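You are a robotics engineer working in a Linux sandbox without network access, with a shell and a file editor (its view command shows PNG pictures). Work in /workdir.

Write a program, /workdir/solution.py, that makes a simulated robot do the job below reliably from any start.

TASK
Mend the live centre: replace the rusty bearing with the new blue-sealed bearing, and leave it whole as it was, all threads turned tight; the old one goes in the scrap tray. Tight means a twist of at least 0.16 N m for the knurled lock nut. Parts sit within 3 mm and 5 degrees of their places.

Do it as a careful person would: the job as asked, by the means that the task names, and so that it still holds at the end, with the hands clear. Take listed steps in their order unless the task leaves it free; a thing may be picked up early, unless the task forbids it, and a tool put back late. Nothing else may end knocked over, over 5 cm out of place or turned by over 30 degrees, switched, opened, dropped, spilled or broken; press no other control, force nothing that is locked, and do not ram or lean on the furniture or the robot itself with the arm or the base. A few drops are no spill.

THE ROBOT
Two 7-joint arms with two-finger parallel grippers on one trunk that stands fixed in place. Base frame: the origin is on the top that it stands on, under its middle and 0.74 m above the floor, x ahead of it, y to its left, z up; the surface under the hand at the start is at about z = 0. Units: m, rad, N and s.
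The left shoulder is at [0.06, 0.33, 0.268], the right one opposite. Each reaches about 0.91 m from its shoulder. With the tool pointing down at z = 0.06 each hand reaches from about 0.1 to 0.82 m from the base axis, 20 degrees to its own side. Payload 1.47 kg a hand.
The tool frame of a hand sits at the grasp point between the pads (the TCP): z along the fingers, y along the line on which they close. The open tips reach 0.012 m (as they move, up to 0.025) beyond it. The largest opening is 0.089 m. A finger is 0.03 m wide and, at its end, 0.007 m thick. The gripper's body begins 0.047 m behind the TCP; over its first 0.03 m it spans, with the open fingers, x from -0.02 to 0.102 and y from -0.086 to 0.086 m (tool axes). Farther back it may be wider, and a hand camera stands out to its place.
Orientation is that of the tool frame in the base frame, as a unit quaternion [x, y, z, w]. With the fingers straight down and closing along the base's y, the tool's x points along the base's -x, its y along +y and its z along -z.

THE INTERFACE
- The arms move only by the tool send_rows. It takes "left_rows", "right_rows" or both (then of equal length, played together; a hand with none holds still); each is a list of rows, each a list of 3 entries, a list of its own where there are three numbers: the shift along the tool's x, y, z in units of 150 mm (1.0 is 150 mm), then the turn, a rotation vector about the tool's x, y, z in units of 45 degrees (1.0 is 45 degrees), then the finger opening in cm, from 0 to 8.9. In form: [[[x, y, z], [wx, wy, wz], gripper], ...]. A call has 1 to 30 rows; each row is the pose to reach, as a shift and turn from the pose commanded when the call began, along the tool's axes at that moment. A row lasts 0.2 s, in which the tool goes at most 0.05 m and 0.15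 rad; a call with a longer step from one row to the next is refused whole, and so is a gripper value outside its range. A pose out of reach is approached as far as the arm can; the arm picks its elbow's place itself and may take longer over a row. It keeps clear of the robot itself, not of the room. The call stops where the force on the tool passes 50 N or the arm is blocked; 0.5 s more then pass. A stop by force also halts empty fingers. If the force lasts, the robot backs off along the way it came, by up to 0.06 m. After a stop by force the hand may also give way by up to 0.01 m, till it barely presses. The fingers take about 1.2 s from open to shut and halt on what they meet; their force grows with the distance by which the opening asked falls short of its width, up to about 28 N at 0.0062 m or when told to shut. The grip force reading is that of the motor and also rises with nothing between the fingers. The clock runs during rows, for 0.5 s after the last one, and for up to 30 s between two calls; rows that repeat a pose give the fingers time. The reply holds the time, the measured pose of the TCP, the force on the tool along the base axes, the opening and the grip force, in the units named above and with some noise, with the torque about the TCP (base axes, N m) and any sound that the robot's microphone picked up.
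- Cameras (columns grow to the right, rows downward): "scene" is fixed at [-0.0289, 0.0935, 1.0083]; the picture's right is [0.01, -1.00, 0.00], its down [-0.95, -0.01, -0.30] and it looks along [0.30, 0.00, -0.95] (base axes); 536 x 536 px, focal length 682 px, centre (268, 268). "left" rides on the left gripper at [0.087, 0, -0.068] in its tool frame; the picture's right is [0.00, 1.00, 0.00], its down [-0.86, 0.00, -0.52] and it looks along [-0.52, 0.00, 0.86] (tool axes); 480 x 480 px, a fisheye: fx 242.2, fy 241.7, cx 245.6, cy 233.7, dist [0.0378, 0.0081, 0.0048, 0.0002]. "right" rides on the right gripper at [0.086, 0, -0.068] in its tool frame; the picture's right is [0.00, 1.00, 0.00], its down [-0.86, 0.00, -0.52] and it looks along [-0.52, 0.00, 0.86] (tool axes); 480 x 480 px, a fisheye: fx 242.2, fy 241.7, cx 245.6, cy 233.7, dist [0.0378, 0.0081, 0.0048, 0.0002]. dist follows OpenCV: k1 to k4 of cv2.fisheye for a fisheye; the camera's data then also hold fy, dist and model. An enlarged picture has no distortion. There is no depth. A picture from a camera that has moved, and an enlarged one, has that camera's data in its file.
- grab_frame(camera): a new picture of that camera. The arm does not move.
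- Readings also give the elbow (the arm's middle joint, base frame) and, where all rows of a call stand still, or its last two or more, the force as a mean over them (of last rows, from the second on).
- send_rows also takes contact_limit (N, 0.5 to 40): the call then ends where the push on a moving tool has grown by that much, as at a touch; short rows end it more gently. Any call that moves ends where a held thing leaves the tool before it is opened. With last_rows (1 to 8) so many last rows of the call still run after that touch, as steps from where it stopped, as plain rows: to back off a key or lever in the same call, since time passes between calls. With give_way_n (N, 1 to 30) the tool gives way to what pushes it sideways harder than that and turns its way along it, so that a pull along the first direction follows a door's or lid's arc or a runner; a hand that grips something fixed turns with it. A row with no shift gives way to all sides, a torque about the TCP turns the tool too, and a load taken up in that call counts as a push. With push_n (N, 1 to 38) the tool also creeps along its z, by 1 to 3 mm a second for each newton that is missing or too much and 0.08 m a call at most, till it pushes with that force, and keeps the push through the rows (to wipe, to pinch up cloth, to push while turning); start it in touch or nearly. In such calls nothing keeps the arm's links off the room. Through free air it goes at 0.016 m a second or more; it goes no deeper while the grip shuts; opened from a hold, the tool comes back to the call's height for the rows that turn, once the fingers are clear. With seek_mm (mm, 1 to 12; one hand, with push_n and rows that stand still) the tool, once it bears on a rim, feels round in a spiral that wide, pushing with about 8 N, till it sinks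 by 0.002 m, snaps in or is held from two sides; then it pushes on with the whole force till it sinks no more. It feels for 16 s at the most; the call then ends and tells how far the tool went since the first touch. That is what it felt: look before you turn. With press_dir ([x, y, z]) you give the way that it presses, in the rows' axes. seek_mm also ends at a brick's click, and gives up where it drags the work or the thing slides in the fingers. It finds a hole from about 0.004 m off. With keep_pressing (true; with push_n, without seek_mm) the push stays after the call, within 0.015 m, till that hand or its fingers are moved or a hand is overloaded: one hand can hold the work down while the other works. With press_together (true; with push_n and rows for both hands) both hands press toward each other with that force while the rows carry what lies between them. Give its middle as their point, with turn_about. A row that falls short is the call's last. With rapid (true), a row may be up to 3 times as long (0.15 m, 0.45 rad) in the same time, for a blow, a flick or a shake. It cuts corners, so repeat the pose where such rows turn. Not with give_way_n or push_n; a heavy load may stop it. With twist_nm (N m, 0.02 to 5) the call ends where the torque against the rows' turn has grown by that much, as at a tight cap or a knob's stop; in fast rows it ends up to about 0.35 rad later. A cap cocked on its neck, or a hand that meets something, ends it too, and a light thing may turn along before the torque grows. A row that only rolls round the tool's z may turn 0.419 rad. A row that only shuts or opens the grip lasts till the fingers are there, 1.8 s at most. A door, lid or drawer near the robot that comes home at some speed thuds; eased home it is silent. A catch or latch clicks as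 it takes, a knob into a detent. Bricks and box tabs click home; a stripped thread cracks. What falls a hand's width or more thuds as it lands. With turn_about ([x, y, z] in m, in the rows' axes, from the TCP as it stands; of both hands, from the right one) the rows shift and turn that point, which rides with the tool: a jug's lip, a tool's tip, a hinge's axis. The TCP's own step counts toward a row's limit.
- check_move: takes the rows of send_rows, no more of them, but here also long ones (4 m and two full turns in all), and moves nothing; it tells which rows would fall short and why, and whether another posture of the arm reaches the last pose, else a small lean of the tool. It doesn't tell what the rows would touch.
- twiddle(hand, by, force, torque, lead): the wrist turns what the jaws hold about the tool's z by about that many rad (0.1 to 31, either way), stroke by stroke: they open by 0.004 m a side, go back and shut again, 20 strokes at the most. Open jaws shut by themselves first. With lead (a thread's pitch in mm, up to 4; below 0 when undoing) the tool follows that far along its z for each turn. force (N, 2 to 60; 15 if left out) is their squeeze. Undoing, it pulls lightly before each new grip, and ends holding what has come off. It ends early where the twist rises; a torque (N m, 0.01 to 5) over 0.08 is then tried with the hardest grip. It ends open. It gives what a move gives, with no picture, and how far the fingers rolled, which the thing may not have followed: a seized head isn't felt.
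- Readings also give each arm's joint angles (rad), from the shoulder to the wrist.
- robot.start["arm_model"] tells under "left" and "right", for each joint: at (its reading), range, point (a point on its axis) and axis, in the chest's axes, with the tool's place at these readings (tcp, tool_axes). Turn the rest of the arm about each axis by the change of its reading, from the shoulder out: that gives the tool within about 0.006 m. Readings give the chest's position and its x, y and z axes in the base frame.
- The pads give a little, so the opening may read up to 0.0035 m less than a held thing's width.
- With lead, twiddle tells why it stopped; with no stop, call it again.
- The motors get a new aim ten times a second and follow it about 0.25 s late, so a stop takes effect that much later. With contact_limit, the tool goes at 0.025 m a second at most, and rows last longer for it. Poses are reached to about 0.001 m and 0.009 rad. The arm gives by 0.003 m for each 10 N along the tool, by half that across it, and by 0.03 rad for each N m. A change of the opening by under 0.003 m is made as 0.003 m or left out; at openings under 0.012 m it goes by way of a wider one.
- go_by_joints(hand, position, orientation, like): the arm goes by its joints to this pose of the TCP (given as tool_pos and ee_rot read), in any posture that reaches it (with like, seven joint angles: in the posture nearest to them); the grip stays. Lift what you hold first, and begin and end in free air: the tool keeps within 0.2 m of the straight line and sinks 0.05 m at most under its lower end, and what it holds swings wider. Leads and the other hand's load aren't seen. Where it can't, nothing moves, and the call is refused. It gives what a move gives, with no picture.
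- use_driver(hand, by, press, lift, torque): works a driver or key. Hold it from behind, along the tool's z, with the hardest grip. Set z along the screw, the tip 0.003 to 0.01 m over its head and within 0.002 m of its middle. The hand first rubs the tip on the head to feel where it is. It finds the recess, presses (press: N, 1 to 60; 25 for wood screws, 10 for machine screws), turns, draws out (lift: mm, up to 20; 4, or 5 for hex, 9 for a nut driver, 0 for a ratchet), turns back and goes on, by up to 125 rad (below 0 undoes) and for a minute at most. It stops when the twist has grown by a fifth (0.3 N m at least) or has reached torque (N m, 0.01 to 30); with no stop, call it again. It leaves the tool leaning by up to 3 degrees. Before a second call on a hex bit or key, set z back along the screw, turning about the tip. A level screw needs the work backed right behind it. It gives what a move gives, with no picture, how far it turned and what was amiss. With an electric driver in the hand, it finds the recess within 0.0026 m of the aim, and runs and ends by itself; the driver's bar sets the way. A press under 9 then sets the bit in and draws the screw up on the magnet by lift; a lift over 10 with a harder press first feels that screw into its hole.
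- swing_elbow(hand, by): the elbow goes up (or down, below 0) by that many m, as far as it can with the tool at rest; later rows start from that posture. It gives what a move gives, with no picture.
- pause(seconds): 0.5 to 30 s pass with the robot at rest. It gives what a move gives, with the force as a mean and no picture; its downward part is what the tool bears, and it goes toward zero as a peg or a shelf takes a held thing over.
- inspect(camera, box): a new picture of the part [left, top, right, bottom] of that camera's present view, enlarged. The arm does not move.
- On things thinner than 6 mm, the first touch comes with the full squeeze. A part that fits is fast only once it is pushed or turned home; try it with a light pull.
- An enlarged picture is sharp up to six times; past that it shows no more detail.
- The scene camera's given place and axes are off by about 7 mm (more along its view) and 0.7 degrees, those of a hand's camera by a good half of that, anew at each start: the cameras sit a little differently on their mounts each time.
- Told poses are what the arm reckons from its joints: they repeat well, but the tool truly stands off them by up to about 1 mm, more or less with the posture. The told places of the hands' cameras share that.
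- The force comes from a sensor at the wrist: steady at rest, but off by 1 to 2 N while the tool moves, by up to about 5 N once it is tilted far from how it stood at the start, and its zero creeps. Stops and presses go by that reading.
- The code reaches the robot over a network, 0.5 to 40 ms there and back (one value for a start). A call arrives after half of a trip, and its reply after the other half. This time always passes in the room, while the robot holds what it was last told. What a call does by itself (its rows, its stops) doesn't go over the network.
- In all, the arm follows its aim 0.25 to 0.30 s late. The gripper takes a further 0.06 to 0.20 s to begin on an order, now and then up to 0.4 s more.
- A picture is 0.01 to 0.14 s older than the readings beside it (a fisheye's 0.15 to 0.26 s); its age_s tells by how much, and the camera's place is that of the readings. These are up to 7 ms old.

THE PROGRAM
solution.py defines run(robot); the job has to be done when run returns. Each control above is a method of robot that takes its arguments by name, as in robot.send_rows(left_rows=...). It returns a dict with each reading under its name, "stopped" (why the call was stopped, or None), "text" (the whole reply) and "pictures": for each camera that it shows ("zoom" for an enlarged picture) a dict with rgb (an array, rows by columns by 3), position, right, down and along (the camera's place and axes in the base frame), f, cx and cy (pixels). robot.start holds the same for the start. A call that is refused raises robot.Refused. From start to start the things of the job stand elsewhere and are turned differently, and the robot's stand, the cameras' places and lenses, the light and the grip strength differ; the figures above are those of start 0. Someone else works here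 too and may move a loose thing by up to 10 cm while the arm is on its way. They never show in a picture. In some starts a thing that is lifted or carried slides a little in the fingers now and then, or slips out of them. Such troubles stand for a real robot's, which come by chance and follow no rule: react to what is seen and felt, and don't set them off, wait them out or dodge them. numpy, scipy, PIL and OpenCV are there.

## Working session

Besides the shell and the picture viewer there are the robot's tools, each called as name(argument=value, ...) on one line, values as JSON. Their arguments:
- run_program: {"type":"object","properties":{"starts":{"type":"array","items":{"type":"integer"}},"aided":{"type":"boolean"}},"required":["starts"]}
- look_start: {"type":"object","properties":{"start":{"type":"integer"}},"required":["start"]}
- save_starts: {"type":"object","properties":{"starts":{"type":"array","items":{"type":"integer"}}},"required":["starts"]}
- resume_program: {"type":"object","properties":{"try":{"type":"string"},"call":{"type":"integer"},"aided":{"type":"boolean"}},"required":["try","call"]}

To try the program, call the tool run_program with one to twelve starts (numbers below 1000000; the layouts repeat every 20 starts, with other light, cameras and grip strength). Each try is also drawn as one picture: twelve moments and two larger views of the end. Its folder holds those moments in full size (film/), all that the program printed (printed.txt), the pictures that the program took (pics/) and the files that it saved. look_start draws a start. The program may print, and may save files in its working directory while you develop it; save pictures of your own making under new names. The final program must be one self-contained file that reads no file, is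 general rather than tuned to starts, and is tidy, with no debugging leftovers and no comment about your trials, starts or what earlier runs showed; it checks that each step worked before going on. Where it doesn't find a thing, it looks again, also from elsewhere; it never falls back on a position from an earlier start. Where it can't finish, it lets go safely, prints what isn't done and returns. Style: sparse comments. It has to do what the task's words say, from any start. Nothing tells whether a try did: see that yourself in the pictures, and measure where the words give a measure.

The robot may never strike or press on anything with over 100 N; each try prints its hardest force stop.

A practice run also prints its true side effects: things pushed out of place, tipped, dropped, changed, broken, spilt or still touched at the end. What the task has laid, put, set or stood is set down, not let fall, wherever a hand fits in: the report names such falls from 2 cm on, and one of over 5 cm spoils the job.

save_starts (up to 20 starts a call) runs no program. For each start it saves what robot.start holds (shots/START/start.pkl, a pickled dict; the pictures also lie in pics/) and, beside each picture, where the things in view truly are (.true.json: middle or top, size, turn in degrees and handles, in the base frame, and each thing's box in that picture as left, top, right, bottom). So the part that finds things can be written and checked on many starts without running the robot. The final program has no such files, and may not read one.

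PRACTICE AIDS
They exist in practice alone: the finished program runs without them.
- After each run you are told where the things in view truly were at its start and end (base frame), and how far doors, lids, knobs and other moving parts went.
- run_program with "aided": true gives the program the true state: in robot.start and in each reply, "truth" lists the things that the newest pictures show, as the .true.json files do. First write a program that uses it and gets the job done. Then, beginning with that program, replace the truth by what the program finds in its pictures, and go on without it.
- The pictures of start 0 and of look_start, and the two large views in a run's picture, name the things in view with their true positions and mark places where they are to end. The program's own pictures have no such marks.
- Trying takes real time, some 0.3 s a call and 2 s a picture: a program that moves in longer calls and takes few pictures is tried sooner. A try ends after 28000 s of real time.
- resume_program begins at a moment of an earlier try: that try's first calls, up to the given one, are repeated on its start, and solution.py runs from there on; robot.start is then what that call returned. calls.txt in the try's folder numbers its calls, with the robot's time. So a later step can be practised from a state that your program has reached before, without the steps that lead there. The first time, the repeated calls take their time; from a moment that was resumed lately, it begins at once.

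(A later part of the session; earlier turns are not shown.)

```bash
cd /workdir; ls dev; wc -l dev/p*.py; cat dev/p1.py dev/p2.py
```

```text
build.sh
clean.py
col.py
dbg.py
kin0.py
kin1.py
lay.py
lib0.py
load.py
mk.py
mont.py
o.png
o1.png
p1.py
p1_v1.py
p2.py
p2_v1.py
p3.py
p3_old.py
p3_v1.py
p4.py
p4_old.py
p4_v1.py
room8.png
scratch_005.py
seed.sh
t1.py
t10.py
t11.py
t12.py
t13.py
t14.py
t15.py
t16.py
t17.py
t18.py
t19.py
t2.py
t20.py
t21.py
t3.py
t4.py
t5.py
t6.py
t7.py
t8.py
t9.py
trunk.py
trunk2.py
wall.py
x0.py
x1.py
x2.py
x3.py
x4.py
x5.py
   155 dev/p1.py
   160 dev/p1_v1.py
   224 dev/p2.py
   116 dev/p2_v1.py
   291 dev/p3.py
   287 dev/p3_old.py
   294 dev/p3_v1.py
   554 dev/p4.py
   424 dev/p4_old.py
   480 dev/p4_v1.py
  2985 total
"""Mend the live centre: strip the spindle, swap the rusty bearing for the blue one and build it up again."""
import time
from contextlib import suppress
from dataclasses import dataclass, replace

import cv2
import numpy as np
from scipy.ndimage import distance_transform_edt, map_coordinates, maximum_filter
from scipy.optimize import least_squares
from scipy.spatial.transform import Rotation

UP = np.array([0.0, 0.0, 1.0])
DOWN = np.diag([-1.0, 1.0, -1.0])


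def unit(v):
    return v / (np.linalg.norm(v, axis=-1, keepdims=True) + 1e-12)


def dot(a, b):
    return (a * b).sum(-1)


def turn(vector):
    return Rotation.from_rotvec(np.reshape(vector, (-1, 3))).as_matrix().reshape(*np.shape(vector), 3)


def rz(angle):
    return turn(np.multiply.outer(angle, UP))


def ry(angle):
    return turn(np.multiply.outer(angle, [0.0, 1.0, 0.0]))


def ring(radius, z=0.0, count=12, span=np.pi):
    angles = (np.arange(count) + 0.5) / count * 2 * span - span
    return np.stack([radius * np.cos(angles), radius * np.sin(angles), np.full(count, z)], 1)


def lattice(*axes):
    return np.stack(np.meshgrid(*axes, indexing='ij'), -1)


# ---------------------------------------------------------------- seeing

# A colour is a measure of red, blue, lightness and local contrast, taken against the green bench, and the span over
# which it sets in.
COLOURS = {
    'bench': (lambda r, b, v, c: -np.hypot(r, b) + np.minimum(v + 1.5, 0), -0.15, -0.09),
    'open': (lambda r, b, v, c: cv2.erode(-np.hypot(r, b) + np.minimum(v + 1.5, 0), np.ones((5, 5))), -0.16, -0.12),
    'blue': (lambda r, b, v, c: b - r, 0.1, 0.28),
    'not-blue': (lambda r, b, v, c: r - b, -0.4, -0.2),
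    'red': (lambda r, b, v, c: r + np.minimum(b, 0), 0.35, 0.55),
    'not-red': (lambda r, b, v, c: -r, -0.65, -0.45),
    'brass': (lambda r, b, v, c: -b, 0.2, 0.45),
    'glare': (lambda r, b, v, c: v, 0.35, 0.5),
    'rust': (lambda r, b, v, c: -np.hypot(r - 0.44, b), -0.24, -0.15),
    'grey': (lambda r, b, v, c: r + b, 0.08, 0.22),
    'steel': (lambda r, b, v, c: -np.hypot(r - 0.22, b - 0.14) + np.minimum(v + 0.6, 0), -0.2, -0.13),
    'dark': (lambda r, b, v, c: -v, 0.5, 0.85),
    'black': (lambda r, b, v, c: -v - 4 * np.maximum(np.maximum(abs(r - b), r) - 0.28, 0), 0.5, 0.8),
    'line': (lambda r, b, v, c: -c, 0.04, 0.16),
}


class View:
    """A picture, with its camera's place corrected by a shift and a turn in the axes of the tool that carries it."""

    def __init__(self, picture, tool=(np.full(3, 9.0), np.eye(3)), mount=np.zeros(6), bench=None):
        logs = np.log(cv2.GaussianBlur(picture['rgb'].astype(np.float32), (0, 0), 0.7) + 8)
        tint = np.dstack([logs[..., 0] - logs[..., 1], logs[..., 2] - logs[..., 1], logs[..., 1]])
        if bench is None:
            green = (tint[..., 0] < -0.08) & (tint[..., 0] + tint[..., 1] < -0.2) & (tint[..., 1] < -0.03)
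            green &= tint[..., 2] > 3.5
            bench = np.median(tint[green], 0) if green.sum() > 300 else np.array([-0.17, -0.17, 4.9])
        self.picture, self.tool, self.bench = picture, tool, bench
        self.tint = [*np.moveaxis(tint - bench, -1, 0), tint[..., 2] - cv2.GaussianBlur(tint[..., 2], (0, 0), 4)]
        self.layers = {}
        self.remount(mount)

    def remount(self, mount):
        told = np.array([self.picture[k] for k in ('right', 'down', 'along')]).T
        self.eye = np.array(self.picture['position']) + self.tool[1] @ mount[:3]
        self.axes = turn(self.tool[1] @ mount[3:]) @ told

    def project(self, points):
        x, y, z = np.moveaxis((points - self.eye) @ self.axes, -1, 0)
        lens = self.picture
        if lens.get('model') == 'fisheye':
            off = np.hypot(x, y) + 1e-12
            angle = np.minimum(np.arctan2(off, z), 1.6)
            scale = angle * np.polyval([*lens['dist'][::-1], 1], angle ** 2) / off
        else:
            scale = 1 / np.maximum(z, 1e-4)
        return np.stack([lens['cx'] + lens['f'] * scale * x, lens['cy'] + lens.get('fy', lens['f']) * scale * y], -1)

    def behind_hand(self, points):
        eye, local = (self.eye - self.tool[0]) @ self.tool[1], (points - self.tool[0]) @ self.tool[1]
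        crossing = eye + (local - eye) * (eye[0] - 0.015) / (eye[0] - local[..., :1] + 1e-9)
        return (local[..., 0] < 0.015) & (abs(crossing[..., 1]) < 0.08) & (abs(crossing[..., 2] + 0.04) < 0.066)

    def measure(self, colour, points):
        if colour not in self.layers:
            self.layers[colour] = COLOURS[colour][0](*self.tint)
        column, row = np.moveaxis(self.project(points) - 0.5, -1, 0)
        return map_coordinates(self.layers[colour], [row, column], order=1, cval=np.nan)

    def shows(self, colours, points):
        """How surely, from 0 to 1, the points appear in one of the colours."""
        sure = 0.0
        for colour in colours.split():
            _, low, high = COLOURS[colour]
            sure = np.fmax(sure, (self.measure(colour, points) - low) / (high - low))
        return np.minimum(sure, 1)


def scan(view, thing, bases, frames):
    """For each pose, how well the thing's probe points and the ground round it show their colours."""
    bases, frames = thing.facing(bases, frames, view.eye)
    score = 1.0 * ~view.behind_hand(bases + thing.height * frames[:, :, 2])
    for colour, points in thing.probes:
        keep = score > 0.15
        score[keep] *= view.shows(colour, bases[keep, None] + points @ frames[keep].transpose(0, 2, 1)).mean(1)
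    keep = score > 0.15
    score[keep] *= view.shows(thing.ground, thing.outskirts(bases[keep], frames[keep], view)).mean(1)
    return score * keep


def fit(model, start, spread, reaches):
    """Moves a model's edges onto those in its views. Returns its parameters and the share of edges that match."""
    x, share = np.array(start, float), 0.0
    for reach in reaches:
        steps = np.linspace(-reach, reach, 41)
        marks = []
        for view, points, outward, along, colour, seen in model(x):
            across = unit(np.cross(unit(points - view.eye), along))
            across *= np.sign(dot(across, outward))[:, None]
            values = view.measure(colour, points[:, None] + steps[:, None] * across[:, None])
            falls = np.nan_to_num(values[:, :-4] - values[:, 4:])
            pick = np.argmax(falls * np.exp(-0.5 * (steps[2:-2] / reach) ** 2), 1)
            strength = falls[np.arange(len(pick)), pick] / (COLOURS[colour][2] - COLOURS[colour][1])
            rays = unit(points + steps[2:-2][pick, None] * across - view.eye) @ view.axes
            marks.append((rays, seen * np.clip(4 * strength - 0.2, 0, 1), seen & np.isfinite(values[:, 20])))

        def misses(x):
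            return np.concatenate([dot(points - view.eye, unit(np.cross(rays @ view.axes.T, along)))
                                   for (view, points, _, along, _, _), (rays, _, _) in zip(model(x), marks)])

        weights = np.concatenate([mark[1] for mark in marks])
        scale = reach / 6
        x = least_squares(lambda x: np.concatenate([misses(x) * weights / scale, (x - start) / spread]), x,
                          loss='cauchy', x_scale=spread, max_nfev=12).x
        share = (weights * (abs(misses(x)) < reach / 2)).sum() / max(sum(mark[2].sum() for mark in marks), 1)
    return x, share


# ---------------------------------------------------------------- the things of the job

SPINDLE_TOP = 0.0885
PITCH = 0.00175
YAWS = rz(np.arange(16) * np.pi / 8)


def distance(points, solid):
    """Distance to a box or cylinder given as (middle, axes, half sizes, radius about its z)."""
    middle, frame, half, radius = solid
    out = abs((points - middle) @ frame) - half
    across = np.linalg.norm(np.maximum(out[..., :2], 0), axis=-1) + np.minimum(out[..., :2].max(-1), 0) - radius
    outside = np.hypot(np.maximum(across, 0), np.maximum(out[..., 2], 0))
    return outside + np.minimum(np.maximum(across, out[..., 2]), 0)


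def rod(start, end, radius):
    start, end = np.array(start, float), np.array(end, float)
    frame = Rotation.align_vectors([unit(end - start)], [UP])[0].as_matrix()
    return (start + end) / 2, frame, np.array([0, 0, np.linalg.norm(end - start) / 2]), radius


@dataclass(eq=False)
class Box:
    """A slab, or a tray if its floor lies below its height."""
    name: str
    half: np.ndarray
    height: float
    floor: float
    colour: str
    probes: list
    ground: str = 'bench'
    base: np.ndarray = None
    frame: np.ndarray = None
    reversible = False

    @property
    def size(self):
        return np.linalg.norm(self.half)

    def solid(self):
        return self.base + self.height / 2 * UP, self.frame, np.array([*self.half, self.height / 2]), 0.0

    def gap(self, points):
        hollow = self.base, self.frame, np.array([*self.half - 0.004, 1]) * (self.floor < self.height), 0.0
        return np.maximum(distance(points, self.solid()), -distance(points, hollow))

    def covers(self, points):
        return (abs((points - self.base) @ self.frame)[..., :2] < self.half).all(-1)

    def attitudes(self, fallen):
        return np.zeros((18, 3)), rz(np.arange(18) * np.pi / 18)

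    def facing(self, bases, frames, eye):
        return bases, frames

    def outskirts(self, bases, frames, view):
        rim = ring(1, count=20)
        rim = rim / abs(rim).max(1, keepdims=True) * [*self.half + 0.016, 0]
        points = bases[:, None] + rim @ frames.transpose(0, 2, 1)
        return points + self.height * UP * (dot(points - bases[:, None], view.eye - points) < 0)[..., None]

    def edges(self, view, base, frame):
        side = np.repeat(frame @ rz(np.arange(4) * np.pi / 2), 16, 0)
        half = np.repeat([self.half, self.half[::-1]] * 2, 16, 0)
        outward, along = side[:, :, 0], side[:, :, 1]
        points = base + half[:, :1] * outward + half[:, 1:] * np.tile(np.linspace(-0.88, 0.88, 16), 4)[:, None] * along
        points += self.height * UP * (dot(view.eye - points, outward) < 0)[:, None]
        return [(view, points, outward, along, self.colour, np.ones(len(points), bool))]


@dataclass(eq=False)
class Part:
    """A round part. Its circles are (radius, height, colour, colour inside or outside, near or far arc or all)."""
    name: str
    radius: float
    height: float
    seat: float
    hold: float
    circles: list
    probes: list
    ground: str = 'bench blue red'
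    base: np.ndarray = None
    frame: np.ndarray = None

    @property
    def size(self):
        return np.hypot(self.radius, self.height / 2)

    @property
    def reversible(self):
        return self.height < 2 * self.radius

    @property
    def shoulder(self):
        """The height at which fingertips astride the spindle come to rest on the part."""
        return min(self.height, 0.0767)

    def rest(self, tilt):
        """The height of the middle over the ground."""
        return self.radius * abs(np.sin(tilt)) + self.height / 2 * np.cos(tilt)

    def solid(self):
        middle = self.base + self.height / 2 * self.frame[:, 2]
        return middle, self.frame, np.array([0, 0, self.height / 2]), self.radius

    def gap(self, points):
        return distance(points, self.solid())

    def attitudes(self, fallen):
        """Ways to stand, lean or lie over a spot: the places of the base and the axes."""
        frames = np.concatenate([YAWS[:1], *[YAWS @ ry(tilt) for tilt in (0.35, 0.7, 1.15, np.pi / 2) if fallen]])
        return self.rest(np.arccos(frames[:, 2, 2:])) * UP - self.height / 2 * frames[:, :, 2], frames

    def facing(self, bases, frames, eye):
        """The same poses with the part's x turned to the eye, and its top too if both ends are alike."""
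        axes = frames[:, :, 2]
        flip = (dot(eye - bases, axes) < self.height / 2)[:, None] & self.reversible
        bases, axes = bases + self.height * flip * axes, np.where(flip, -axes, axes)
        sides = unit(np.cross(axes, eye - bases))
        return bases, np.stack([np.cross(sides, axes), sides, axes], -1)

    def outskirts(self, bases, frames, view):
        sight = view.eye - bases - self.height / 2 * frames[:, :, 2]
        margin = 0.0015 + 3 * np.linalg.norm(sight, axis=1)[:, None, None] / view.picture['f']
        rim = ring(1, count=16)
        ends = -np.sign(np.outer(dot(sight, frames[:, :, 2]), rim[:, 0]))[..., None]
        outline = (self.radius + margin) * rim + (self.height / 2 + ends * (self.height / 2 + margin)) * UP
        return bases[:, None] + outline @ frames.transpose(0, 2, 1)

    def edges(self, view, base, frame):
        radial = ring(1, count=48) @ frame.T
        found = []
        for radius, height, colour, side, arc in self.circles:
            points = base + radius * radial + height * frame[:, 2]
            seen = arc * dot(radial, unit(view.eye - points)) > (0.08 if arc else -1)
            found.append((view, points, side * radial, np.cross(frame[:, 2], radial), colour, seen))
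        return found


def bearing(name, radius, height, seat, hold, colour, inner, outer):
    circles = [(outer, height - 0.0003, colour, 1, 0), (inner, height - 0.0003, colour, -1, 0)]
    probes = [(colour, ring((inner + outer) / 2, height)), ('not-' + colour, ring(inner - 0.003, height, 6)),
              ('not-' + colour, ring(radius, height))]
    return Part(name, radius, height, seat, hold, circles, probes)


def sleeve(name, radius, height, seat, hold, colour, bore, shine='', shade='', more=()):
    circles = [(radius, height - 0.0005, colour, 1, -1), (radius, 0.0005, colour, 1, 1),
               (bore, height - 0.0005, colour, -1, 1), (bore, 0.0005, colour, -1, -1), *more]
    wall = max((radius + bore) / 2, radius - 0.003)
    probes = [(f'{colour} {shine}', ring(wall, height - 0.001)), (f'{colour} {shade}', ring(wall, 0.002, 8, 2.0))]
    return Part(name, radius, height, seat, hold, circles, probes)


def make_things():
    slab = lattice([-0.053, -0.035, -0.012, 0.012, 0.035, 0.053], [-0.035, -0.018, 0.0, 0.018, 0.035], [0.014])
    slab = slab.reshape(-1, 3)
    slab = slab[(np.hypot(slab[:, 0], slab[:, 1]) > 0.033) & (abs(slab[:, 0] * slab[:, 1]) < 0.0015)]
    plate = Box('plate', np.array([0.06, 0.0415]), 0.014, 0.014, 'blue', [('blue', slab)])
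    tub = lattice([-0.058, -0.03, 0, 0.03, 0.058], [-0.043, -0.022, 0, 0.022, 0.043], [0.027]).reshape(-1, 3)
    tray = Box('scrap tray', np.array([0.065, 0.05]), 0.028, 0.004, 'red', [('red', tub)])
    cone = Part('cone head', 0.026, 0.089, 0.032, 0.05,
                [(0.026, 0.054, 'grey', 1, 1), (0.026, 0.036, 'dark', -1, 1), (0.026, 0.031, 'dark', 1, 1),
                 (0.006, 0.089, 'grey', 1, -1)],
                [('steel glare', ring(0.004, 0.086, 8)), ('line', ring(0.026, 0.0335, 10, 0.9)),
                 ('steel bench', np.vstack([ring(0.012, 0.078, 6), ring(0.021, 0.062, 6)]))])
    nut = sleeve('lock nut', 0.0148, 0.013, 0.077, 0.0275, 'black', 0.006,
                 more=[(0.0146, 0.013, 'grey', 1, 1), (0.0065, 0.013, 'grey', -1, -1)])
    nut.probes = [('black steel', ring(0.0115, 0.013)),
                  ('black', np.vstack([ring(0.0145, 0.005, 6, 0.9), ring(-0.003, 0.013, 3, 1.0)]))]
    red = bearing('red bearing', 0.0175, 0.011, 0.066, 0.0259, 'red', 0.01, 0.0153)
    spacer = sleeve('spacer', 0.015, 0.018, 0.048, 0.029, 'brass', 0.0103, shine='glare')
    rusty = sleeve('rusty bearing', 0.021, 0.012, 0.036, 0.0253, 'rust', 0.01, shade='dark')
    blue = bearing('blue bearing', 0.021, 0.012, 0.036, 0.0253, 'blue', 0.0125, 0.0183)
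    spindle = Part('spindle', 0.016, SPINDLE_TOP, 0.0, 0.0, [], [])
    return plate, tray, spindle, cone, nut, red, spacer, rusty, blue


def vote(views, votes, thing, bases, frames):
    return np.sort([scan(view, thing, bases, frames) for view in views], 0)[-votes:].mean(0)


def polish(views, votes, part, base, frame):
    """Lets a part that may be propped up on something drift in place and tilt to where it scores best."""
    noise = np.random.default_rng(0).normal(size=(2, 1500, 3)) * (np.arange(1500) > 0)[:, None]
    for spread in (0.008, 0.006, 0.004, 0.002, 0.001):
        frames = turn(spread / part.size * noise[0]) @ frame
        bases = base + part.height / 2 * (frame[:, 2] - frames[:, :, 2]) + spread * noise[1]
        score = vote(views, votes, part, bases, frames)
        base, frame = bases[np.argmax(score)], frames[np.argmax(score)]
    (base,), (frame,) = part.facing(base[None], frame[None], base + 9 * UP)
    return score.max(), base, frame


def search(views, thing, others, middle, reach, step, votes=1, fallen=False):
    """Scans round a place for a thing. Returns up to four finds (score, base, axes), by the best views' votes."""
    step *= 3 if isinstance(thing, Box) else 1
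    across = np.arange(-reach, reach, step)
    spots = lattice(middle[0] + across, middle[1] + across, [0.0])[:, :, 0]
    tinted = [view.shows(thing.probes[0][0], spots + thing.height / 2 * UP) > 0.5 for view in views]
    spots = spots[maximum_filter(np.any(tinted, 0), int(1.4 * thing.size / step))]
    for other in others:
        if isinstance(other, Box) and isinstance(thing, Part):
            spots[other.covers(spots), 2] = other.floor

    def room(height):
        return np.min([np.ones(len(spots)), *[other.gap(spots + height * UP) for other in others]], 0)[:, None]

    shifts, frames = thing.attitudes(fallen)
    leaning = abs(frames[:, 2, 2] - 0.5) < 0.49
    spot, attitude = np.nonzero((room(0.01) > 0.003) & ~(leaning & (room(thing.size + 0.001) > thing.size)))
    bases, frames = spots[spot] + shifts[attitude], frames[attitude]
    score = vote(views, votes, thing, bases, frames) - 0.04 * leaning[attitude]
    finds = []
    while len(finds) < 4 and score.max(initial=0) > 0.2:
        best = np.argmax(score)
        near = np.linalg.norm(spots[spot] - spots[spot[best]], axis=1) < 0.03
        alike = near & (attitude == attitude[best]) & (score > score[best] - 0.03)
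        finds.append((score[best], bases[alike].mean(0), frames[best]))
        score[near] = 0
    return finds
```

```bash
cd /workdir; cat dev/p3.py
```

```text
# ---------------------------------------------------------------- the arms

UPPER, FORE, WRIST = np.array([[0.0525, 0, 0.293], [-0.0775, 0, 0.3425], [-0.076, 0, 0.2468]])
TIP = 0.025
WIDEST = 0.089


class Trouble(Exception):
    """The job cannot go on."""


class Mishap(Exception):
    """A step went wrong and may be tried again."""


class Bump(Exception):
    """The hand was stopped on a way that seemed free."""


class Link:
    """Passes calls on to the robot, keeps its newest readings and ends a job that runs on and on."""

    def __init__(self, robot):
        self.robot, self.readings, self.calls_left = robot, dict(robot.start), 1500

    def __call__(self, control, **arguments):
        self.calls_left -= 1
        if self.calls_left == 0:
            raise Trouble('too many attempts')
        reply = getattr(self.robot, control)(**arguments)
        self.readings.update(reply)
        return reply


class Arm:
    def __init__(self, link, name):
        self.link, self.name = link, name
        self.sign = -1 if name == 'left' else 1
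        model = link.readings['arm_model'][name]
        self.shoulder = np.add(link.readings['chest position'], model['point'][0])
        self.limits = np.array(model['range']).T
        self.pos, self.rot = self.pose()
        self.opening = min(float(self.read('grip_width')), WIDEST)
        self.mount = np.zeros(6)
        self.held = self.grip = None

    def read(self, name):
        return np.array(self.link.readings[f'{self.name}_{name}'])

    def pose(self):
        return self.read('tool_pos'), Rotation.from_quat(self.read('ee_rot')).as_matrix()

    def posture(self, pos, rot):
        """The joint angles that reach the poses with the elbow upright, or NaN."""
        upper, fore = np.linalg.norm(UPPER), np.linalg.norm(FORE)
        crank, kink = np.arctan2(UPPER[0], UPPER[2]), np.arctan2(FORE[0], FORE[2])
        along = rot[..., 2]
        ahead = unit(np.cross(np.cross(UP, pos - self.shoulder), along))
        for _ in range(8):
            wrist = pos - WRIST[2] * along - WRIST[0] * ahead - self.shoulder
            cosine = (dot(wrist, wrist) - upper ** 2 - fore ** 2) / (2 * upper * fore)
            bend = np.arccos(np.clip(cosine, -1, 1))
            heading = np.arctan2(wrist[..., 1], wrist[..., 0])
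            lean = np.arccos(unit(wrist)[..., 2]) - crank - np.arctan2(fore * np.sin(bend), upper + fore * cosine)
            forearm = rz(heading) @ ry(lean + bend + crank - kink)
            side = unit(np.cross(forearm[..., 2], along))
            before, ahead = ahead, np.cross(side, along)
        x, y, z = np.moveaxis((along[..., None, :] @ forearm)[..., 0, :], -1, 0)
        roll = np.arctan2(-dot(side, rot[..., 0]), -dot(ahead, rot[..., 0]))
        joints = np.stack([self.sign * heading, lean, 0 * lean, bend + crank - kink, self.sign * np.arctan2(y, x),
                           np.arccos(np.clip(z, -1, 1)), self.sign * roll], -1)
        return np.where(((cosine < 0.97) & (dot(before, ahead) > 0.999))[..., None], joints, np.nan)

    def effort(self, joints):
        slack = np.minimum(joints - self.limits[0], self.limits[1] - joints)
        cost = (np.maximum(1.5 - 10 * slack, 0) ** 2).sum(-1) + 200 * (slack.min(-1) < 0.02)
        return np.nan_to_num(cost, nan=np.inf)

    def chain(self, joints):
        """The places of elbow, wrist and tool, and the tool's axes."""
        q = np.moveaxis(np.nan_to_num(joints), -1, 0)
        upper = rz(self.sign * q[0]) @ ry(q[1]) @ rz(self.sign * q[2])
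        fore = upper @ ry(q[3])
        last = fore @ rz(self.sign * q[4]) @ ry(q[5])
        elbow = self.shoulder + upper @ UPPER
        wrist = elbow + fore @ FORE
        return elbow, wrist, wrist + last @ WRIST, last @ rz(self.sign * q[6] + np.pi)

    def spheres(self, joints, opening):
        """Middles and radii of balls that cover the hand's load, the fingertips, the rest of the hand and the arm."""
        elbow, wrist, pos, rot = self.chain(joints)
        half = opening / 2
        load = (*self.grip[0], self.held.radius) if self.held else (0, 0, 0, 0)
        hand = [load, *[(x, s * (half + 0.004), 0.017, 0.007) for x in (-0.009, 0.009) for s in (-1, 1)],
                *[(0, s * y, z, r) for s in (-1, 1) for y, z, r in
                  ((half + 0.008, -0.008, 0.016), (half + 0.02, -0.045, 0.022), (0.035, -0.08, 0.034))],
                (0.055, 0, -0.09, 0.022), (0.1, 0, -0.083, 0.028), (-0.04, 0, -0.092, 0.024),
                (0, 0, -0.14, 0.042), (0, 0, -0.2, 0.045), (0, 0, -0.26, 0.045)]
        hand = np.array(hand)
        middles = pos[..., None, :] + hand[:, :3] @ np.swapaxes(rot, -1, -2)
        links = np.stack([wrist + share * (elbow - wrist) for share in (0, 0.33, 0.67, 1)], -2)
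        return np.concatenate([middles, links], -2), np.concatenate([hand[:, 3], [0.06, 0.06, 0.07, 0.08]])

    def gap(self, points):
        joints = [self.shoulder, *self.chain(self.read('joint angles'))[:3]]
        return np.min([distance(points, rod(*ends, 0.0)) for ends in zip(joints, joints[1:])], 0) - 0.125

    def rows(self, poses):
        return [[(self.rot.T @ (pos - self.pos) / 0.15).tolist(),
                 (Rotation.from_matrix(self.rot.T @ rot).as_rotvec() / (np.pi / 4)).tolist(), float(100 * opening)]
                for pos, rot, opening in poses]

    def is_at(self, pos, rot):
        at, axes = self.pose()
        return np.linalg.norm(at - pos) < 0.005 and Rotation.from_matrix(rot.T @ axes).magnitude() < 0.04

    def grips(self, part):
        return abs(self.read('grip_width') - 2 * part.radius + 0.001) < 0.004

    def check_hold(self):
        if self.held and not self.opening and not self.grips(self.held):
            part, self.held = self.held, None
            part.base = self.pos
            raise Mishap(f'the {part.name} has slipped out')

    def follow(self, poses, **options):
        """Plays poses (place, axes, opening) and keeps track of the commanded one. Returns whether all were reached."""
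        reply = self.link('send_rows', **{f'{self.name}_rows': self.rows(poses)}, **options)
        pos, rot, self.opening = poses[-1]
        arrived = not reply['stopped'] and self.is_at(pos, rot)
        at, axes = self.pose()
        if arrived and 'push_n' not in options:
            self.pos, self.rot = pos, rot
        elif 'measured' in (reply['stopped'] or '') or np.linalg.norm((at - pos)[:2]) > 0.0015:
            self.pos, self.rot = at, axes
        else:
            self.pos = pos + UP * (at - pos)
            self.rot = rz(Rotation.from_matrix(axes @ rot.T).as_rotvec()[2]) @ rot
        self.check_hold()
        return arrived

    def line(self, pos, rot=None, step=0.03, **options):
        rot = self.rot if rot is None else rot
        way = Rotation.from_matrix(rot @ self.rot.T).as_rotvec()
        count = int(max(np.linalg.norm(pos - self.pos) / step, np.linalg.norm(way) / 0.14)) + 1
        poses = [(self.pos + share * (pos - self.pos), turn(share * way) @ self.rot, self.opening)
                 for share in np.arange(1, count + 1) / count]
        return all(self.follow(poses[k:k + 30], **options) for k in range(0, count, 30))

    def still(self, count=2, opening=None, **options):
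        return self.follow([(self.pos, self.rot, self.opening if opening is None else opening)] * count, **options)

    def can_play(self, poses):
        reply = self.link('check_move', **{f'{self.name}_rows': self.rows(poses)})
        return 'every row is in reach' in reply['text']

    def swing(self, pos, rot):
        try:
            reply = self.link('go_by_joints', hand=self.name, position=pos.tolist(),
                              orientation=Rotation.from_matrix(rot).as_quat().tolist(),
                              like=self.posture(pos, rot).tolist())
        except self.link.robot.Refused:
            return False
        arrived = not reply['stopped'] and self.is_at(pos, rot)
        self.pos, self.rot = (pos, rot) if arrived else self.pose()
        self.check_hold()
        if 'force' in (reply['stopped'] or ''):
            raise Bump
        return arrived

    def look(self):
        time.sleep(0.25)
        return View(self.link('grab_frame', camera=self.name)['pictures'][self.name], self.pose(), self.mount)

    def zoom(self, view, middle, radius):
        """An enlarged picture of a ball that lies in the present view."""
        half = np.clip(view.picture['f'] * radius / np.linalg.norm(middle - view.eye), 30, 170)
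        size = view.picture['rgb'].shape[0]
        column, row = np.clip(view.project(middle), half, size - half - 1)
        box = [int(edge) for edge in (column - half, row - half, column + half, row + half)]
        picture = self.link('inspect', camera=self.name, box=box)['pictures']['zoom']
        return View(picture, view.tool, self.mount, view.bench)


# ---------------------------------------------------------------- the room

class Room:
    """The space over the bench. A cell is free if the bench was seen through it, or if nothing could hold it up."""
    CELL, TALLEST = 0.01, 0.28

    def __init__(self, middle, arms):
        across = np.arange(-0.6, 0.6, self.CELL)
        self.cells = lattice(middle[0] + across, middle[1] + across, np.arange(0.005, self.TALLEST + 0.02, self.CELL))
        self.free = self.cells[..., 2] > self.TALLEST
        for foot in (np.zeros(3), *[arm.shoulder for arm in arms]):
            self.free |= np.linalg.norm((self.cells - foot)[..., :2], axis=-1) < 0.16
        self.field = None
        self.floor = lattice(middle[0] + 2 * across, middle[1] + 2 * across, [0.0])[:, :, 0]
        self.bench = np.zeros(self.floor.shape[:2], np.uint8)
        self.walls = []
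        self.solids = [rod([0, 0, 0], [0, 0, 0.04], 0.05), rod([0, 0, 0.04], [-0.2, 0, 0.8], 0.022),
                       (np.array([-0.022, 0, 0.09]), np.eye(3), np.array([0.098, 0.025, 0.015]), 0.0)]
        for arm in arms:
            self.solids += [rod(arm.shoulder * [1, 1, 0], arm.shoulder, 0.05),
                            rod(arm.shoulder - 0.07 * UP, arm.shoulder + 0.05 * UP, 0.07)]

    def add_view(self, view):
        self.bench |= view.shows('bench', self.floor) > 0.5
        if view.picture.get('model') == 'fisheye':
            hidden = self.cells[~self.free]
            self.free[~self.free] = (view.shows('open', hidden) > 0.5) & ~view.behind_hand(hidden)
            self.field = None

    def account_for(self, solid):
        self.free |= distance(self.cells[:, :, :1], solid) < 0.02
        self.field = None

    def raise_walls(self, plate, arms):
        """Where the bench is last seen on either side, a wall may stand; so may one well behind the plate."""
        seen = self.floor[cv2.morphologyEx(self.bench, cv2.MORPH_OPEN, np.ones((3, 3), np.uint8)) > 0]
        side, back = plate.frame[:, 0], plate.frame[:, 1] * np.sign(plate.frame[:, 1] @ plate.base)
        walls = [(way, (seen @ way).max(initial=-9) + 0.03) for way in (side, -side)] + [(back, plate.base @ back + 0.53)]
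        self.walls = [(way, max(offset, *[arm.shoulder @ way + 0.18 for arm in arms])) for way, offset in walls]

    def gap(self, points):
        if self.field is None:
            free = self.free | (distance_transform_edt(np.logical_or.accumulate(self.free, axis=2)) > 6)
            self.field = self.CELL * (distance_transform_edt(free) - distance_transform_edt(~free) - 0.5)
        index = (points - self.cells[0, 0, 0]) / self.CELL
        gap = map_coordinates(self.field, np.moveaxis(index, -1, 0), order=1, mode='nearest')
        gap = gap + np.maximum(points[..., 2] - self.cells[0, 0, -1, 2], 0)
        return np.min([gap - 0.012, *[distance(points, solid) for solid in self.solids],
                       *[offset - points @ way - 0.08 for way, offset in self.walls]], 0)


class Pilot:
    """Moves an arm clear of the room, of the other arm and of the things on the bench."""

    def __init__(self, arm, other, room, things):
        self.arm, self.other, self.room, self.things = arm, other, room, things
        self.bumps = 0

    def strain(self, joints, opening, spare=()):
        """A cost that is 0 with room to spare and 1 where a centimetre of margin is missing."""
        middles, radii = self.arm.spheres(joints, opening)
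        things = [thing for thing in self.things if thing.base is not None and thing not in (self.arm.held, *spare)]
        gap = np.min([obstacle.gap(middles) for obstacle in (self.room, self.other, *things)], 0)
        gap[..., 5:] = np.minimum(gap[..., 5:], middles[..., 5:, 2])
        return self.arm.effort(joints) + (np.maximum(1.2 + 100 * (radii - gap), 0) ** 2).sum(-1)

    def cost(self, places, rots, opening, spare=()):
        return self.strain(self.arm.posture(places, rots), opening, spare)

    def turning_cost(self, places, rots, angle, opening, spare):
        joints = self.arm.posture(places, rz(np.linspace(0, angle, 7))[:, None] @ rots)
        return self.strain(joints, opening, spare).max(0) + 1000 * (np.ptp(joints[..., 6], axis=0) > np.pi)

    def travel(self, pos, rot):
        """Takes the lowest way that seems clear; after a bump, a high one."""
        arm, routes = self.arm, []
        if arm.is_at(pos, rot):
            return arm.line(pos, rot)
        for height in (0, 0.17, 0.2, 0.25, 0.33, 0.42):
            stops = [(np.append(at[:2], height), axes) for at, axes in ((arm.pos, arm.rot), (pos, rot))
                     if at[2] < height - 0.01] + [(pos, rot)]
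            joints = [arm.read('joint angles'), *[arm.posture(*stop) for stop in stops]]
            path = np.concatenate([np.linspace(*leg, 30)[1:] for leg in zip(joints, joints[1:])])
            strain = self.strain(path, arm.opening)
            routes.append((strain.max() + strain.mean() + height * (1 + bool(arm.held) - 10 * self.bumps), stops))
        routes.sort(key=lambda route: route[0])
        try:
            return any(all(arm.swing(*stop) for stop in stops)
                       for cost, stops in routes[:3] if cost < min(routes[0][0] + 3, 1e6))
        except Bump:
            self.bumps = 1
            return False

    def hover(self, places, rots, lift, opening, extra=0.0, spare=()):
        """Goes to where the hand can come straight forward to the best of the given poses. Returns its index."""
        arm = self.arm
        behind = places - lift * rots[:, :, 2]
        joints = arm.posture(behind, rots)
        cost = self.cost(places, rots, opening, spare) + self.strain(joints, opening, spare) + extra
        cost = cost + 0.05 * np.nan_to_num(abs(joints - arm.read('joint angles')).max(-1))
        for best in np.argsort(cost)[:8]:
            if (cost[best] < 100 and self.travel(behind[best], rots[best])
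                    and arm.can_play([(places[best], rots[best], arm.opening)])):
                return best
        raise Mishap('the hand cannot get there')
```

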